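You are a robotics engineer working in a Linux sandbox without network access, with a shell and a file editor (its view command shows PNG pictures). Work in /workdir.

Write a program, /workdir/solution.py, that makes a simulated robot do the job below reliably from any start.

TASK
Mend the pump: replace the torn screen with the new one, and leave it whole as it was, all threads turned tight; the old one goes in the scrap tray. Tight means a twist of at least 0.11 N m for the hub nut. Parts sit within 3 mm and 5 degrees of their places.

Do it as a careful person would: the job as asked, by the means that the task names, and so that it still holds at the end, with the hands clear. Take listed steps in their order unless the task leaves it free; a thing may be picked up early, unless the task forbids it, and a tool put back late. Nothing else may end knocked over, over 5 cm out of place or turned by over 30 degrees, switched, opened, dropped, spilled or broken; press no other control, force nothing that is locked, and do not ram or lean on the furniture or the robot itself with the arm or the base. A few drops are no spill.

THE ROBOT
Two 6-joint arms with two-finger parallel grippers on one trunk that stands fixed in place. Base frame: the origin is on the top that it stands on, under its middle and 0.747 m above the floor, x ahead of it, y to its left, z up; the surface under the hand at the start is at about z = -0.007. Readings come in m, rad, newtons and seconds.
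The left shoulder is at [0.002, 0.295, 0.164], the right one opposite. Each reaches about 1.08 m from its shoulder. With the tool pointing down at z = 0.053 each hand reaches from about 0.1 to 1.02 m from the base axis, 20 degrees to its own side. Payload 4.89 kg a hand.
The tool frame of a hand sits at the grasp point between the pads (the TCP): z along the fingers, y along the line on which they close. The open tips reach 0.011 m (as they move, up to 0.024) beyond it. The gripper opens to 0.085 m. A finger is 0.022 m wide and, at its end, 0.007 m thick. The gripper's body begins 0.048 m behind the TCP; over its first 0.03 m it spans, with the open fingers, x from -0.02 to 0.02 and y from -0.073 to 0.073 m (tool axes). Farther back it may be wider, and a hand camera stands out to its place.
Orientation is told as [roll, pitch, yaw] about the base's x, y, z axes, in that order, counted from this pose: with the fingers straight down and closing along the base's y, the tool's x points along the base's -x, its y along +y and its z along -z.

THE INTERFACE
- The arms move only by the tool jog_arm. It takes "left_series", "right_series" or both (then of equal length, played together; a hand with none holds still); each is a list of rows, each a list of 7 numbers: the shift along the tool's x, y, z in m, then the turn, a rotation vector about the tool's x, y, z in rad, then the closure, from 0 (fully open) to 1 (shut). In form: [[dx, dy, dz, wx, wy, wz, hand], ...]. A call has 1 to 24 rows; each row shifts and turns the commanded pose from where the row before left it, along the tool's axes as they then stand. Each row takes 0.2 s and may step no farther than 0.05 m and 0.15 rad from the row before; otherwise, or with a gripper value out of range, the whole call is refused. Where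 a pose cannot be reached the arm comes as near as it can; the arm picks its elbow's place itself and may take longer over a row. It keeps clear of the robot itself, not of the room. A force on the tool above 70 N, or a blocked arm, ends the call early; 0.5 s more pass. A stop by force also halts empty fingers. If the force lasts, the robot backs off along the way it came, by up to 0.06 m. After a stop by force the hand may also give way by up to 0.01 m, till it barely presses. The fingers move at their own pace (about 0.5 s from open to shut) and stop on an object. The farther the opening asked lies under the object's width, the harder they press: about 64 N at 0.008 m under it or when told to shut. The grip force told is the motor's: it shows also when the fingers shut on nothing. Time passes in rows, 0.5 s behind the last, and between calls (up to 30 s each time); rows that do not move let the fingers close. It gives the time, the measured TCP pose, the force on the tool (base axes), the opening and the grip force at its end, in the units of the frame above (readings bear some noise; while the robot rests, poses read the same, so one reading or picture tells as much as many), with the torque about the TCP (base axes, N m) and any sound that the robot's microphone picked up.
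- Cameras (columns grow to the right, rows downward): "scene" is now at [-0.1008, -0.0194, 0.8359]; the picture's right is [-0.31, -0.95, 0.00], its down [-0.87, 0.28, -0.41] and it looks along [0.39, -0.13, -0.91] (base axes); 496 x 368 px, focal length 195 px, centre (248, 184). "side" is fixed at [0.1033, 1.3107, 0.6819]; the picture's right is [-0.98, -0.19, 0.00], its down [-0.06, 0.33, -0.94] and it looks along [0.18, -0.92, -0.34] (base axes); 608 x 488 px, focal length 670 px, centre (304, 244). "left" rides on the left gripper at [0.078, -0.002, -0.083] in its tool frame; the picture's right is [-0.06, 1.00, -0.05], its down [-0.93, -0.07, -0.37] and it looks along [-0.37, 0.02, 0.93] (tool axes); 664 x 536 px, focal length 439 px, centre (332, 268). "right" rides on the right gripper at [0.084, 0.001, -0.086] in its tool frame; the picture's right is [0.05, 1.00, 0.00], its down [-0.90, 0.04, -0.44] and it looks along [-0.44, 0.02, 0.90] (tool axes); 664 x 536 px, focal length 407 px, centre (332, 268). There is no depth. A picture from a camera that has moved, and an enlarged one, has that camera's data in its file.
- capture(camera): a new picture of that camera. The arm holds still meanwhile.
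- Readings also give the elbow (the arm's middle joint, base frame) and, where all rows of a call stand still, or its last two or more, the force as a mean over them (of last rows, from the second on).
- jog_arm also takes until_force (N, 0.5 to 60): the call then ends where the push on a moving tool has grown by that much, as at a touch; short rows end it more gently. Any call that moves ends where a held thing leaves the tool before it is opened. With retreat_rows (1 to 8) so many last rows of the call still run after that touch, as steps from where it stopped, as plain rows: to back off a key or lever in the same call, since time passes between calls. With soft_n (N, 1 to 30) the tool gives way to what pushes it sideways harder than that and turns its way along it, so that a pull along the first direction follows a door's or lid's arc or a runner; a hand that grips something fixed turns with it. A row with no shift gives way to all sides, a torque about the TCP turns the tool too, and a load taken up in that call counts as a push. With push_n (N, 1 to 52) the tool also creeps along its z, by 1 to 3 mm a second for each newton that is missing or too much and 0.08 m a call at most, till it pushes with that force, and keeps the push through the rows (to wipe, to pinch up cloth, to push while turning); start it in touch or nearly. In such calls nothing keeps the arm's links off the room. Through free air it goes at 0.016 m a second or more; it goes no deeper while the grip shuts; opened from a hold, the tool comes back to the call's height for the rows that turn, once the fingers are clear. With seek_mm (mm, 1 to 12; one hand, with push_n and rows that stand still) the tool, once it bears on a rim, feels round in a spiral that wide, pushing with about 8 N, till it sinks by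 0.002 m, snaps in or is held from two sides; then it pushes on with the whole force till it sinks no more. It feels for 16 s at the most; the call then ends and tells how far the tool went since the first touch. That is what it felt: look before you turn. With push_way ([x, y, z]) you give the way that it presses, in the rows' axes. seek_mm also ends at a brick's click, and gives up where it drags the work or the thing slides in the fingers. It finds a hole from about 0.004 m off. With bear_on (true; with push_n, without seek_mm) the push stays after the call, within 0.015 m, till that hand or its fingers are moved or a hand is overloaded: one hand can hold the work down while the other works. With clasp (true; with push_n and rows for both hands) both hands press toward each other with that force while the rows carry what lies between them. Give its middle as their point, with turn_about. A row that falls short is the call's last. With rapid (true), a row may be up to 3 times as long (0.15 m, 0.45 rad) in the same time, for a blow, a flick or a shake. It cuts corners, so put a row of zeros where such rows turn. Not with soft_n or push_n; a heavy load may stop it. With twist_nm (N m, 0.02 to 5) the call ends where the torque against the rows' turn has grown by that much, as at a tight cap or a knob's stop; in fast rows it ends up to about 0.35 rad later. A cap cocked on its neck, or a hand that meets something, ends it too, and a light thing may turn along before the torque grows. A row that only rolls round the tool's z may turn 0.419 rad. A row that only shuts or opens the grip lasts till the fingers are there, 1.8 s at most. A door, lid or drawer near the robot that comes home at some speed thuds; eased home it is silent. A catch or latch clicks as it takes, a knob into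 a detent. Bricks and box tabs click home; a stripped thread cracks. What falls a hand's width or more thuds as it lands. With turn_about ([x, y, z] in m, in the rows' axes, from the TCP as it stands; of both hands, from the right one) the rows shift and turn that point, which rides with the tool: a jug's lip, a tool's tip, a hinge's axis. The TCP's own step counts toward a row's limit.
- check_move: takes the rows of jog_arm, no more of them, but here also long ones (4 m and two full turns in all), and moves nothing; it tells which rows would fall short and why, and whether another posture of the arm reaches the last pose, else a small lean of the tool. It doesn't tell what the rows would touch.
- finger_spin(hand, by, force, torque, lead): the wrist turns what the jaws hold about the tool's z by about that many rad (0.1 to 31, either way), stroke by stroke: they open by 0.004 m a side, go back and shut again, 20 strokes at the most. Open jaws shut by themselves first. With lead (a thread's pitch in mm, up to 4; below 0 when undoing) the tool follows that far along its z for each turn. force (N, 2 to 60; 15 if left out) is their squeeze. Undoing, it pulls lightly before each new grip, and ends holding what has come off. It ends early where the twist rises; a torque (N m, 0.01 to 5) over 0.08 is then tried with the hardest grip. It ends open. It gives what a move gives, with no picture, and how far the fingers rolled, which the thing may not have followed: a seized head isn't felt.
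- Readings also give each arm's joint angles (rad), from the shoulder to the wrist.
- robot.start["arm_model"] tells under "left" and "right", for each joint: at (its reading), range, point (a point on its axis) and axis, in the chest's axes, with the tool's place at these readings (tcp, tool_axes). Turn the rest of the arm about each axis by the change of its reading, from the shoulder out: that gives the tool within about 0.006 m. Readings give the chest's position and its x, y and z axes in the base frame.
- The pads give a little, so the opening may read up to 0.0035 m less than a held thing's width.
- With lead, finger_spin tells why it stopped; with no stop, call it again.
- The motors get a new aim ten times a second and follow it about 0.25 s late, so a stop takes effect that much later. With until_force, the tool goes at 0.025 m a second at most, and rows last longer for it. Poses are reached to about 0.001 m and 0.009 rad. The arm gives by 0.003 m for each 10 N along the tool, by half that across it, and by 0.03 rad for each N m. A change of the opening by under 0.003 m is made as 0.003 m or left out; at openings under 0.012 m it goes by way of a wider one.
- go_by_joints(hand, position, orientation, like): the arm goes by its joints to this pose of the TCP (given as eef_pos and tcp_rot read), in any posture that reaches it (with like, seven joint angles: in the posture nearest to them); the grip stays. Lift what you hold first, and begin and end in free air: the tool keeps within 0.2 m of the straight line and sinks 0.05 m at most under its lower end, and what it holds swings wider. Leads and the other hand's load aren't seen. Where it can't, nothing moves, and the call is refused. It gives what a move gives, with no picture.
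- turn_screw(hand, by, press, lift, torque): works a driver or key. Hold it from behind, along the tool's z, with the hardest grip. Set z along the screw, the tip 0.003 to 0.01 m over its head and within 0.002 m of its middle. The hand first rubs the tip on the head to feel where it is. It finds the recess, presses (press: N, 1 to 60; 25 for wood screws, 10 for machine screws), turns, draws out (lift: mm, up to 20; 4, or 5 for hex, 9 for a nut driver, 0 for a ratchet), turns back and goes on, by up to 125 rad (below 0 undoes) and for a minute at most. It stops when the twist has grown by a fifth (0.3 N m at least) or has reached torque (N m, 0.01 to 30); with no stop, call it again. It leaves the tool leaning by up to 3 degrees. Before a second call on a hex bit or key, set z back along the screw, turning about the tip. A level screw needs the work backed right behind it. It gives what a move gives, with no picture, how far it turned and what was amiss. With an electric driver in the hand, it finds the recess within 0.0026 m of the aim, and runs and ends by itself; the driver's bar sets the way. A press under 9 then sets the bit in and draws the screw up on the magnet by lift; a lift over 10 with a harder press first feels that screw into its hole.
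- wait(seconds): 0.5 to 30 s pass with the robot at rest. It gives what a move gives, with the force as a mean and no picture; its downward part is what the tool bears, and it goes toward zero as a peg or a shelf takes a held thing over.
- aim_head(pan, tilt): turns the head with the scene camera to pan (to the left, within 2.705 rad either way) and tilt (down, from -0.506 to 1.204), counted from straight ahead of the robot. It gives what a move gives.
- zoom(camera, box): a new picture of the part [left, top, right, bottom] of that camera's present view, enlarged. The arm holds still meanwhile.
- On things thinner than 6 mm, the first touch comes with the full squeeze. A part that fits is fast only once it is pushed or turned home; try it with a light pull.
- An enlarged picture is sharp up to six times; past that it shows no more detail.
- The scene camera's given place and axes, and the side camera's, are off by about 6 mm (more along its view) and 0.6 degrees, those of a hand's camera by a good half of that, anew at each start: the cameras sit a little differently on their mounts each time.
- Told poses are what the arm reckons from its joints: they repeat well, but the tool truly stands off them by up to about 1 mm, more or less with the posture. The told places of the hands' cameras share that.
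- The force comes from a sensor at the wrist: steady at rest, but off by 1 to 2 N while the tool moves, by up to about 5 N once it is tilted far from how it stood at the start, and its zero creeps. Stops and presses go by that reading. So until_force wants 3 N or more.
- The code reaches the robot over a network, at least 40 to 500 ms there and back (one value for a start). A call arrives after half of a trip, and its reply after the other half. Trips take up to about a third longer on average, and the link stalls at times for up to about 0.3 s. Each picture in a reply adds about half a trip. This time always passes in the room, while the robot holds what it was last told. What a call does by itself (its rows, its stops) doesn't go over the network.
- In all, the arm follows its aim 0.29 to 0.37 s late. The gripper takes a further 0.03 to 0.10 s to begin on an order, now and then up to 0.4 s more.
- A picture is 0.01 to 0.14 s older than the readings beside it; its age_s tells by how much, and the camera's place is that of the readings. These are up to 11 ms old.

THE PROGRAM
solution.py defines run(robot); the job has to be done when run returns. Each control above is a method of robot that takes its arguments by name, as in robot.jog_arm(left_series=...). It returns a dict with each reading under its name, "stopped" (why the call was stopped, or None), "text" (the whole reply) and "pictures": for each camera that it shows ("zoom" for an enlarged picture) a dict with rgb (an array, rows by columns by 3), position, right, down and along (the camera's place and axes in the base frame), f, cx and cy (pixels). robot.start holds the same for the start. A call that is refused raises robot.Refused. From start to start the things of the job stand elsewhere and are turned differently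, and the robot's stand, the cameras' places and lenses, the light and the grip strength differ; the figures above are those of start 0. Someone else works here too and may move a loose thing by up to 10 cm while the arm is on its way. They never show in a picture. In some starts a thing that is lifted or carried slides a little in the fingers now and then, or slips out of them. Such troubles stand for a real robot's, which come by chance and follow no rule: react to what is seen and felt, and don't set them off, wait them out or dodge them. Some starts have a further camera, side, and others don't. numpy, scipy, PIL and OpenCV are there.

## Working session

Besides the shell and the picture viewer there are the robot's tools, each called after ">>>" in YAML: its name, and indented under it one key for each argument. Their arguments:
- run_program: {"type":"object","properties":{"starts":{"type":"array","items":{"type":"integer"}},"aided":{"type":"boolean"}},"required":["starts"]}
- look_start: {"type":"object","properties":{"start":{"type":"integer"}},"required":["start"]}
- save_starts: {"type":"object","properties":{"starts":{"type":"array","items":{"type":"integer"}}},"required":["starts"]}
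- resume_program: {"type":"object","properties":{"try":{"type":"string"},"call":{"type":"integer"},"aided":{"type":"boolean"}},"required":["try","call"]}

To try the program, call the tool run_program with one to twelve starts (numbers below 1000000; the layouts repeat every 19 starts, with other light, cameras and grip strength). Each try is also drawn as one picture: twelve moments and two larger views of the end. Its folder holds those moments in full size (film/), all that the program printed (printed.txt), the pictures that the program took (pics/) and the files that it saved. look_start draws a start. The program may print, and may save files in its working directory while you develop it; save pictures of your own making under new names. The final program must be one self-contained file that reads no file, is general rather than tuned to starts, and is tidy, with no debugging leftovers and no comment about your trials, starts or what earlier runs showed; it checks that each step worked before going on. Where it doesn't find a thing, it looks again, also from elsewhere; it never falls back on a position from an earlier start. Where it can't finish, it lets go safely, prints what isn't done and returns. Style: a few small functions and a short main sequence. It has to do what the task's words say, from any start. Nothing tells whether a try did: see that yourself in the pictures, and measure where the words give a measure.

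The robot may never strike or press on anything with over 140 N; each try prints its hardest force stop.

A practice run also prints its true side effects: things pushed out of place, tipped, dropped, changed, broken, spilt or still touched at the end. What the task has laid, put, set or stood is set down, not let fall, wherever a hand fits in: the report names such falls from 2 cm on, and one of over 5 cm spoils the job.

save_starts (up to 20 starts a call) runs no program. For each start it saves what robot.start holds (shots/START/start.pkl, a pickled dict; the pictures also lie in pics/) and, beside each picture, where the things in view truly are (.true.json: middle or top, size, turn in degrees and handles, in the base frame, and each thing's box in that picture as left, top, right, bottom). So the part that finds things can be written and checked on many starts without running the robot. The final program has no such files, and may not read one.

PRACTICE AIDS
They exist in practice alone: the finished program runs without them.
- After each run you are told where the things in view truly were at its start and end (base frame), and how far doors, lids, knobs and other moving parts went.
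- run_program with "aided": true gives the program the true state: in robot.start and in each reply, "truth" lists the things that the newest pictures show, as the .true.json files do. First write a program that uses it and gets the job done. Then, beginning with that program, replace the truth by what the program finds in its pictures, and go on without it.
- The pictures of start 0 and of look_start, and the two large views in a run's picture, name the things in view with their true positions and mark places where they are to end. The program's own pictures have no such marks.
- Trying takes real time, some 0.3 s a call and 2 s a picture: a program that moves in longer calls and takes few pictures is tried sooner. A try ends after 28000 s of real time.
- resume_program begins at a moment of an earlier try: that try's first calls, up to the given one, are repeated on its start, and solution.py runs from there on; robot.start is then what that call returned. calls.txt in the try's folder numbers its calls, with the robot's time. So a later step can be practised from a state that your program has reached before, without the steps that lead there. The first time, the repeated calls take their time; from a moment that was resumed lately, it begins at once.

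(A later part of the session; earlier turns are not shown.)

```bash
            if pic and abs(found - xy) < 0.006:
                part.turn = grip_turn(pic, part) if part.folds else 0
                return
        raise Trouble(f'the {part.name} is not to be seen')

    def grasp(self, part):
        hand = part.hand
        self.sight(hand, part)
        hand.travel(part.xy, hand.aim[2] - 0.015, *self.stance(hand, part, part.xy))
        hand.grip(part.width + 0.016)
        if hand.feel(part.z + part.grip) and hand.aim[2] > part.z + part.grip + 0.003:
            raise Trouble(f'something is in the way of gripping the {part.name}')
        if abs(hand.grip(0) - part.width) > 0.0035:
            hand.grip(part.width + 0.03)
            raise Trouble(f'the jaws did not shut on the {part.name}')

    def lift(self, part):
        """Raise a gripped part; if it is on the pump, then slowly until it is off the spindle."""
        hand = part.hand
        if part is self.stack[-1]:
            if hand.feel(self.z + SPINDLE_TOP * self.scale + part.grip + 0.008, 10):
                hand.feel(part.z + part.grip)
                self.let_go(part)
                raise Trouble(f'the {part.name} sticks on the spindle')
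            self.stack.pop()
        hand.go(z=TRAVEL, step=0.025)

    def let_go(self, part):
        part.hand.grip(part.width + 0.016)
        part.hand.go(z=max(part.hand.aim[2] + 0.04, self.over_spindle() if part is self.stack[-1] else 0),
                     step=0.025)

    def set_down(self, part, xy, z, yaw):
        hand = part.hand
        hand.travel(xy, z + part.grip + 0.045, yaw, hand.aim[4])
        if not hand.feel(z + part.grip - 0.008, 5) or hand.aim[2] > z + part.grip + 0.012:
            raise Trouble(f'the {part.name} found no level place to lie')
        part.xy, part.z, part.turn = xy, z, yaw
        self.let_go(part)

    def lay_aside(self, part):
        arm, hand = self.parts['spray arm'], part.hand
        ends = self.pump + np.array([1, -1]) * arm.reach * np.exp(1j * arm.home)
        brushes_shoulder = part.seat > arm.seat and abs(ends - hand.base).min() < 0.24
        xy, yaw = self.spare_place(hand, part, 0 if brushes_shoulder else 1.2)
        self.set_down(part, xy, self.z, yaw)

    def thread_on(self, part, rest_height):
        """Lower a held part over the spindle until it bears at the given height."""
        hand, lean = part.hand, part.hand.aim[4]
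        yaw = self.open_side() if lean else np.angle(self.pump - hand.base)
        if part.folds:
            yaw += wrap(part.home - yaw, 2 * np.pi / part.folds)
        hand.travel(self.pump, self.z + SPINDLE_TOP * self.scale + part.grip + 0.015, yaw, lean)
        goal = self.z + rest_height + part.grip
        for _ in range(4):
            if not hand.feel(goal - 0.005):
                break
            if hand.aim[2] < goal + 0.003:
                part.xy, part.z, part.turn = self.pump, self.z + rest_height, yaw
                self.stack.append(part)
                return
            down = tool_axes(hand.aim).T @ [0, 0, -1]
            hand.jog([np.zeros(6)] * 2, push_n=8, seek_mm=6, push_way=down.tolist())
            hand.aim[:3] = hand.pose()[:3]
        raise Trouble(f'the {part.name} does not go down the spindle')

    def recover(self, part):
        """After a failed step: lay the part aside if it is still held, else note where it fell."""
        hand = part.hand
        if hand.holds() and part is not self.stack[-1]:
            hand.go(z=TRAVEL, step=0.01)
            self.lay_aside(part)
            return
        if hand.closure == 1 and part is not self.stack[-1]:
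            part.xy, part.z = complex(*hand.aim[:2]), self.z
            if abs(part.xy - self.pump) < 0.01:
                part.z = self.z + part.seat
                self.stack.append(part)
        self.let_go(part)

    def persist(self, step, name):
        """Do a step with a part, trying again if it fails."""
        for tries_left in reversed(range(5)):
            try:
                return step(self.parts[name])
            except Trouble as trouble:
                print(f'{name}: {trouble}')
                self.recover(self.parts[name])
                if not tries_left:
                    raise

    # ------------------------------------------------------------ steps of the job

    def take_off(self, part):
        self.grasp(part)
        if part.name == 'guard' and part is self.stack[-1]:
            part.home = part.turn
        self.lift(part)
        self.lay_aside(part)

    def pull_off(self, cap):
        """Pull the cap off while the other hand holds the pump down."""
        hand, helper = self.hands
        side = self.open_side()
        self.grasp_cap(cap, side)
        spot = self.pump + 0.063 * self.scale * np.exp(
            1j * (side + wrap(self.parts['spray arm'].turn - side, np.pi / 2)))
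        beside, over = spot + 0.1 * np.exp(1j * side), self.z + self.parts['nut'].seat + 0.015
        helper.grip(0)
        helper.travel(beside, over, side, 0.8)
        try:
            helper.go(spot, step=0.02)
            if not helper.feel(self.z + self.parts['guard'].seat, 5):
                raise Trouble('the pump was not felt under the holding hand')
            helper.go(z=helper.aim[2] - 0.007, step=0.003)
            hand.heard = ''
            for _ in range(6):
                hand.go(z=hand.aim[2] + 0.003, step=0.002)
                if 'pop' in hand.heard:
                    break
            else:
                hand.go(z=cap.z + cap.grip, step=0.003)
                raise Trouble('the cap does not come off')
        finally:
            helper.go(z=over, step=0.01)
            helper.go(beside)
            self.rest(helper)
        self.lift(cap)
        self.lay_aside(cap)

    def grasp_cap(self, cap, side):
        self.grasp(cap)

    def strokes(self, nut, way):
        """Grip the nut anew again and again; yield the yaw at which each stroke is to end."""
        hand = nut.hand
        end = hand.heading(self.pump) + way * 7 * np.pi / 8
        for _ in range(16):
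            yield end
            hand.go(z=max(hand.pose()[2], self.z + nut.seat + 0.002))
            hand.grip(nut.width + 0.011)
            hand.go(yaw=end - way * 7 * np.pi / 4)
            if abs(hand.grip(0) - nut.width) > 0.0035:
                raise Trouble('the jaws lost the nut')
        raise Trouble('the nut turns without end')

    def unscrew(self, nut):
        """Turn the nut back under a light pull until it follows the hand."""
        hand = nut.hand
        self.grasp(nut)
        slack = hand.read('contact_force')[2]
        for end in self.strokes(nut, 1):
            hand.go(z=hand.pose()[2] + 0.003)
            hand.go(yaw=end)
            if hand.read('contact_force')[2] > slack - 3:
                break
        self.lift(nut)
        self.lay_aside(nut)

    def scrap(self, part):
        hand = part.hand
        self.sight_tray(hand)
        self.grasp(part)
        self.lift(part)
        self.set_down(part, self.tray, self.z + TRAY_FLOOR, self.stance(hand, part, self.tray)[0])
        self.sight(hand, part)
        self.sight_tray(hand)
        if abs(part.xy - self.tray) > 0.035:
            raise Trouble(f'the {part.name} is not in the tray')

    def sight_tray(self, hand):
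        self.make_way_for(hand)
        bearing = np.angle(self.tray - hand.base)
        hand.travel(self.tray + 0.06 * np.exp(1j * bearing), TRAVEL + 0.04, bearing, 0.45)
        hand.grip(0.085)
        error, tray = match_tray(hand.look(), self.z)
        if error > 0.015:
            self.survey()
            error, tray = min((match_tray(pic, self.z) for pic in self.pictures), key=lambda tray: tray[0])
        if error > 0.03:
            raise Trouble('the tray is not to be seen')
        self.tray = tray

    def fetch(self, part, rest_height):
        """Measure where the pump stands, then bring a part from the bench onto its spindle."""
        if part is not self.stack[-1]:
            self.sight(part.hand, self.stack[-1])
            self.grasp(part)
            self.lift(part)
            self.thread_on(part, rest_height)
            self.let_go(part)

    def refit(self, part):
        """Put a part back on the pump, turned as it was found."""
        hand = part.hand
        self.fetch(part, part.seat)
        for _ in range(4 if part.folds else 0):
            self.sight(hand, part)
            error = wrap(part.home - part.turn, 2 * np.pi / part.folds)
            if abs(error) < 0.045:
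                return
            self.grasp(part)
            hand.go(yaw=hand.aim[5] + error, turn=0.05)
            self.let_go(part)

    def screw_on(self, nut):
        """Run the nut down its thread under a light push, and twist it tight."""
        hand = nut.hand
        self.fetch(nut, nut.seat + 0.009 * self.scale)
        self.grasp(nut)
        seated = self.z + nut.seat + nut.grip
        slack = hand.read('torque')[2]
        for end in self.strokes(nut, -1):
            level = hand.pose()[2]
            nut.z = level - nut.grip
            hand.go(z=level - 0.002)
            if (hand.go(yaw=end, turn=0.41 if level > seated + 0.003 else 0.12, twist_nm=0.08)
                    and hand.go(yaw=end - 0.1, turn=0.025, twist_nm=0.25)):
                break
        for _ in range(30):
            hand.go(yaw=hand.aim[5] - 0.006)
            if hand.read('torque')[2] - slack > TIGHT:
                break
        else:
            raise Trouble('the nut does not get tight')
        if hand.pose()[2] > seated + 0.003:
            raise Trouble('the nut binds before it is home')
        nut.z = self.z + nut.seat
        self.let_go(nut)

    def press_on(self, cap):
        """Set the cap on the spindle and press on its top until it snaps home."""
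        hand = cap.hand
        hand.heard = ''
        self.fetch(cap, cap.seat + 0.001)
        top = self.z + PUMP_TOP * self.scale
        height = self.touch(hand, self.pump, top, hand.aim[5])
        for force in (25, 40, 52):
            if 'snap' not in hand.heard:
                hand.go(z=height + 0.001, step=0.01)
                hand.jog([np.zeros(6)] * 10, push_n=force)
                hand.aim[2] = hand.pose()[2]
                hand.go(z=top + 0.03, step=0.01)
        if 'snap' not in hand.heard or self.touch(hand, self.pump, top, hand.aim[5]) > top + 0.002:
            raise Trouble('the cap does not snap home')


def run(robot):
    bench = Bench(robot)
    steps = [(bench.pull_off, 'cap'), (bench.unscrew, 'nut'), (bench.take_off, 'spray arm'),
             (bench.take_off, 'ring'), (bench.take_off, 'guard'), (bench.scrap, 'torn screen'),
             (bench.refit, 'new screen'), (bench.refit, 'guard'), (bench.refit, 'ring'),
             (bench.refit, 'spray arm'), (bench.screw_on, 'nut'), (bench.press_on, 'cap')]
    try:
        bench.find_work()
        bench.measure()
        while steps:
            bench.persist(*steps[0])
            steps.pop(0)
        print('The pump is mended.')
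    except (Trouble, robot.Refused) as trouble:
        undone = ', '.join(f'{step.__name__.replace("_", " ")} the {name}' for step, name in steps)
        print(f'Stopped because {trouble}. Not done: {undone}.')
    for hand in sorted(bench.hands, key=lambda hand: hand.resting):
        bench.rest(hand)
EOF
cat > dev/harness.py <<'EOF'


# ======================= DEV HARNESS =======================
import pickle as _pk, sys as _sys, time as _time
_NAMES={'cap':'spindle cap','nut':'hub nut','ring':'bearing ring','guard':'filter guard','housing':'pump housing'}
_T={}; _LOG=[]; _N=[0]; _B=[None]; _CLK=[0]; _STATES={}
class _Robot:
    def __init__(s,r): s._r=r; s.start=r.start; s.Refused=r.Refused; s._note(r.start)
    def _note(s,rep):
        if 'clock' in rep: _CLK[0]=rep['clock']
        for t in rep.get('truth',[]) or []:
            o=_T.get(t['name']); k='centre' if 'centre' in t else 'top'
            if o and k in o and np.hypot(*(np.array(o[k])-t[k])[:2])>0.008 and _B[0]:
                if not any(h.closure==1 and abs(complex(*h.read('eef_pos')[:2])-complex(*o[k][:2]))<0.03 for h in _B[0].hands):
                    print('   !! MOVED',_N[0],t['name'],o[k],'->',t[k],t.get('yaw'),t.get('tilt'))
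            _T[t['name']]=t
    def __getattr__(s,n):
        f=getattr(s._r,n)
        def g(**k):
            rep=f(**k); _N[0]+=1; s._note(rep)
            for l in rep['text'].split('\n'):
                if l.startswith('heard') or 'out of reach' in l or 'since the first' in l: print('   |',_N[0],l[:200])
            if rep.get('stopped') and 'asked' not in rep['stopped']: print('   | STOP',_N[0],rep['stopped'][:200])
            return rep
        return g
def _tr(name):
    t=_T.get(_NAMES.get(name,name))
    return (t['centre'],t['yaw'],t['tilt'],t['foot_top_z'][0]) if t and 'centre' in t else None
def _c(z): return '(%.4f,%.4f)'%(z.real,z.imag)
_match=match
def match(pic,part,near,z,span):
    s,xy=_match(pic,part,near,z,span)
    if span<0.25:
        t=_tr(part.name)
        print('     match',_N[0],part.name,'span',span,'score %.2f'%s,_c(xy),'err mm %s dz %.1f'%(np.round((xy-complex(*t[0][:2]))*1e3,1),(z-t[3])*1e3) if t else '')
        _LOG[-1].setdefault('m',[]).append((part.name,near,z,span,s,xy,_B[0].scale))
    return s,xy
_gt=grip_turn
def grip_turn(pic,part):
    a=_gt(pic,part); t=_tr(part.name)
    print('     turn',part.name,'%.1f'%np.degrees(a),'err %.1f'%np.degrees(wrap(a-np.radians(t[1]+(22.5 if part.folds==8 else 0)),2*np.pi/part.folds)) if t else '')
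    return a
_look=Hand.look
def _l(s):
    p=_look(s); q={k:v for k,v in p.items() if k!='rgb'}
    _LOG.append(dict(n=_N[0],side=s.side,pic=q,pose=s.pose(),truth=dict(_T),bias=s.camera_error.copy())); return p
Hand.look=_l
def _state():
    b=_B[0]; d={k:v for k,v in b.__dict__.items() if k not in('hands','parts','stack','pictures')}
    P={n:{k:(v.side if k=='hand' and v else v) for k,v in p.__dict__.items() if k in('xy','z','turn','home','hand')} for n,p in b.parts.items()}
    H=[{k:(v.copy() if hasattr(v,'shape') and v.shape else v) for k,v in h.__dict__.items() if k not in('robot','reply')} for h in b.hands]
    return _pk.dumps((d,P,H,[p.name for p in b.stack]))
def _trace(cls,name):
    f=getattr(cls,name,None)
    if f is None: return
    def g(s,*a,**k):
        part=next((x for x in a if isinstance(x,Part)),None); hand=s if isinstance(s,Hand) else next((x for x in a if isinstance(x,Hand)),part and part.hand)
        if name=='persist': _STATES[_N[0]]=_state(); print('== call',_N[0],'t',_CLK[0],a[0].__name__,a[1:])
        t0=_time.process_time(); r=f(s,*a,**k)
        if name=='persist': return r
        o=[('  ' if cls is Bench else '    ')+name,_N[0],part.name if part else '',hand.side if hand else '']
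        if name=='spare_place': o+=[_c(r[0]),round(r[1],2)]
        elif name in('find_work','measure'): o+=[_c(s.pump),_c(s.tray),'z %.4f scale %.3f'%(s.z,s.scale),'cpu %.1f'%(_time.process_time()-t0),_tr('housing'),_T.get('pump housing',{}).get('size')]
        elif name=='calibrate': o+=[_c(s.pump),np.round(hand.camera_error*1e3,1),_tr('cap')]
        elif name=='sight_tray': o+=[_c(s.tray),_T.get('scrap tray')and(_T['scrap tray'].get('top') or _T['scrap tray'].get('centre'))]
        elif name=='search': o+=[_c(part.xy),_tr(part.name)]
        else: o+=[r,'pose',np.round(hand.pose(),4).tolist(),'F',hand.read('contact_force').tolist(),'Tz',hand.read('torque')[2],'w',hand.read('width'),hand.read('grasp_force'),_tr(part.name) if part else '']
        print(*o); return r
    g.__name__=name; setattr(cls,name,g)
for _n in 'persist find_work measure calibrate touch search spare_place grasp lift thread_on set_down sight_tray let_go'.split(): _trace(Bench,_n)
_trace(Hand,'feel')
_st=Bench.strokes
def _s(s,nut,way):
    for e in _st(s,nut,way):
        try: yield e
        finally:
            h=nut.hand; print('     stroke',_N[0],'z %.4f'%h.pose()[2],'F',h.read('contact_force').tolist(),'Tz',h.read('torque')[2],'w',h.read('width'),_tr('nut'))
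Bench.strokes=_s
_init=Bench.__init__
def _i(s,r): _init(s,r); _B[0]=s
Bench.__init__=_i
_run=run
def run(robot):
    try: _run(_Robot(robot))
    finally:
        _pk.dump((_LOG,_STATES),open('log.pkl','wb'))
        print('END t',_CLK[0]); print('.'*2000)
EOF
cat > dev/t1.py <<'EOF'
import sys,time; sys.path.insert(0,'dev')
from v import load,mont
from main import *
np.set_printoptions(precision=1,suppress=True)
for s in (1,2,3,4,5,6,7,8,9,10,11,12):
    log,T=load(f'016_start{s}'); t=T['spindle cap']; c=complex(*t['centre'][:2]); tb=T['pump housing']['foot_top_z'][0]; sc=T['pump housing']['size'][2]/0.154
    P=[l['pic'] for l in log if l['tag']=='survey']
    t0=time.time(); R=[]
    for scale in np.arange(0.9,1.22,0.035):
        g=pump_parts(scale)['guard']; R.append((*Bench.best_match(None,P,g,0.35,g.seat,0.3),scale))
    b=max(R,key=lambda r:r[0]); t1=time.time()-t0
    n=Bench.best_match(None,P,pump_parts(b[2])['new screen'],0.3,0,0.65)
    tr=min((match_tray(p,0) for p in P),key=lambda r:r[0]); tt=T['scrap tray']
    print(s,'pump %.2f'%b[0],np.round((b[1]-c)*1e3),'scale %.3f true %.3f'%(b[2],sc),'t %.1f'%t1,'screen %.2f'%n[0],np.round((n[1]-complex(*T['new screen']['centre'][:2]))*1e3),'tray %.4f'%tr[0],np.round((tr[1]-complex(*tt.get('top',tt.get('centre'))[:2]))*1e3))
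    cap=pump_parts(sc)['cap']; L=[l for l in log if l['tag']!='survey']
    if len(L)<8: continue
    for k in (0,4):
        e=[match(l['pic'],cap,c,tb+cap.seat,0.04) for l in L[k:k+4]]
        print('    ',L[k]['side'],[round(x[0],2) for x in e],np.round(((e[0][1]+e[2][1])/2-c)*1e3,1),np.round((e[1][1]-c)*1e3,1),np.round((e[3][1]-c)*1e3,1))
EOF
python dev/t1.py 2>&1 | sed 's/np.float[0-9]*//g'
```

```text
1 pump 0.47 (1+3j) scale 1.110 true 1.117 t 13.6 screen 0.90 (1-2j) tray 0.0024 (-2+3j)
     right [(0.53), (0.47), (0.52), (0.55)] (-0+0j) (-0.4+2.9j) (-0.7+2.5j)
     left [(0.52), (0.46), (0.43), (0.56)] (0.4+0.2j) (2.7+2j) (2.8+2.4j)
2 pump 0.42 (-2-4j) scale 1.005 true 1.032 t 10.9 screen 0.88 (-3-3j) tray 0.0036 (-1-5j)
     right [(0.3), (0.31), (0.36), (0.37)] -0.1j (0.5+3j) (1.4+3.8j)
     left [(0.47), (0.57), (0.53), (0.59)] (-0.7-0.1j) (-1.6-1.5j) (-2.1-1.6j)
3 pump 0.52 (-3-2j) scale 0.970 true 0.981 t 9.9 screen 0.94 (-4-2j) tray 0.0018 (-1-0j)
4 pump 0.41 (4+3j) scale 1.110 true 1.117 t 11.4 screen 0.80 (4-8j) tray 0.0037 (5+4j)
     right [(0.42), (0.36), (0.51), (0.49)] (0.2+0.2j) (-2+3.7j) (-1.7+4.4j)
     left [(0.5), (0.56), (0.49), (0.6)] (0.2-0.1j) (-1.5-1.5j) (-1.9-0.5j)
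5 pump 0.39 (4-1j) scale 1.005 true 1.006 t 10.8 screen 0.96 (1+0j) tray 0.0010 (2-5j)
     right [(0.64), (0.58), (0.6), (0.61)] (0.8-0.7j) (1.1-1.6j) (1.3-1.6j)
     left [(0.54), (0.59), (0.57), (0.67)] (0.2-0.6j) (2.4-0.6j) (2.3-0.1j)
6 pump 0.51 (1+5j) scale 0.970 true 0.981 t 9.8 screen 0.95 (2+5j) tray 0.0018 (-1+5j)
7 pump 0.55 (-1+3j) scale 1.110 true 1.110 t 8.7 screen 0.90 (-3+3j) tray 0.0027 (4-0j)
     right [(0.57), (0.55), (0.62), (0.67)] -0.5j (0.8+1.6j) (0.6+1.4j)
     left [(0.47), (0.55), (0.48), (0.59)] (0.7-0.6j) (2.6+0.5j) (2.8+0.4j)
8 pump 0.41 (-4-5j) scale 1.110 true 1.130 t 9.7 screen 0.94 (-4-5j) tray 0.0036 (5-1j)
     right [(0.49), (0.51), (0.45), (0.57)] (1-0.6j) (2.5+2.6j) (2.4+2.5j)
     left [(0.47), (0.54), (0.52), (0.58)] (0.2+0j) (-4.4-2.2j) (-4.3-2.3j)
9 pump 0.53 (1+1j) scale 1.110 true 1.130 t 9.1 screen 0.91 (-1+1j) tray 0.0028 (-0+2j)
     left [(0.5), (0.57), (0.55), (0.66)] (-0.2-0.1j) (0.1+3.7j) (-0.5+5.2j)
     right [(0.54), (0.5), (0.57), (0.53)] (-0.2-0.3j) (-0-1.8j) (0.3-1.1j)
10 pump 0.59 (-3+4j) scale 1.110 true 1.123 t 11.6 screen 0.90 (-1+4j) tray 0.0015 (-3+8j)
     right [(0.54), (0.52), (0.55), (0.61)] (-0.3+0.1j) (-2.8-4.8j) (-2.8-4.8j)
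     left [(0.45), (0.54), (0.5), (0.56)] (0.3+1.3j) (-1.3+3.6j) (-0.9+2.9j)
11 pump 0.50 (-7+2j) scale 1.110 true 1.130 t 12.1 screen 0.93 (-6+0j) tray 0.0020 (-8+5j)
     right [(0.56), (0.53), (0.54), (0.6)] (0.3-0.4j) (-2.8+0.9j) (-3.4+0.1j)
     left [(0.49), (0.55), (0.52), (0.6)] (-0.2+0.3j) (-2.2+6.1j) (-1.9+5.8j)
12 pump 0.43 (-8-0j) scale 1.040 true 1.065 t 11.3 screen 0.93 (-7-2j) tray 0.0025 (7+2j)
     right [(0.57), (0.54), (0.57), (0.64)] (0.4-0.7j) (1.4+3.9j) (0.9+2.2j)
     left [(0.56), (0.6), (0.58), (0.66)] (-0.6-0.3j) (-4.1+3.6j) (-4.1+3.9j)
```

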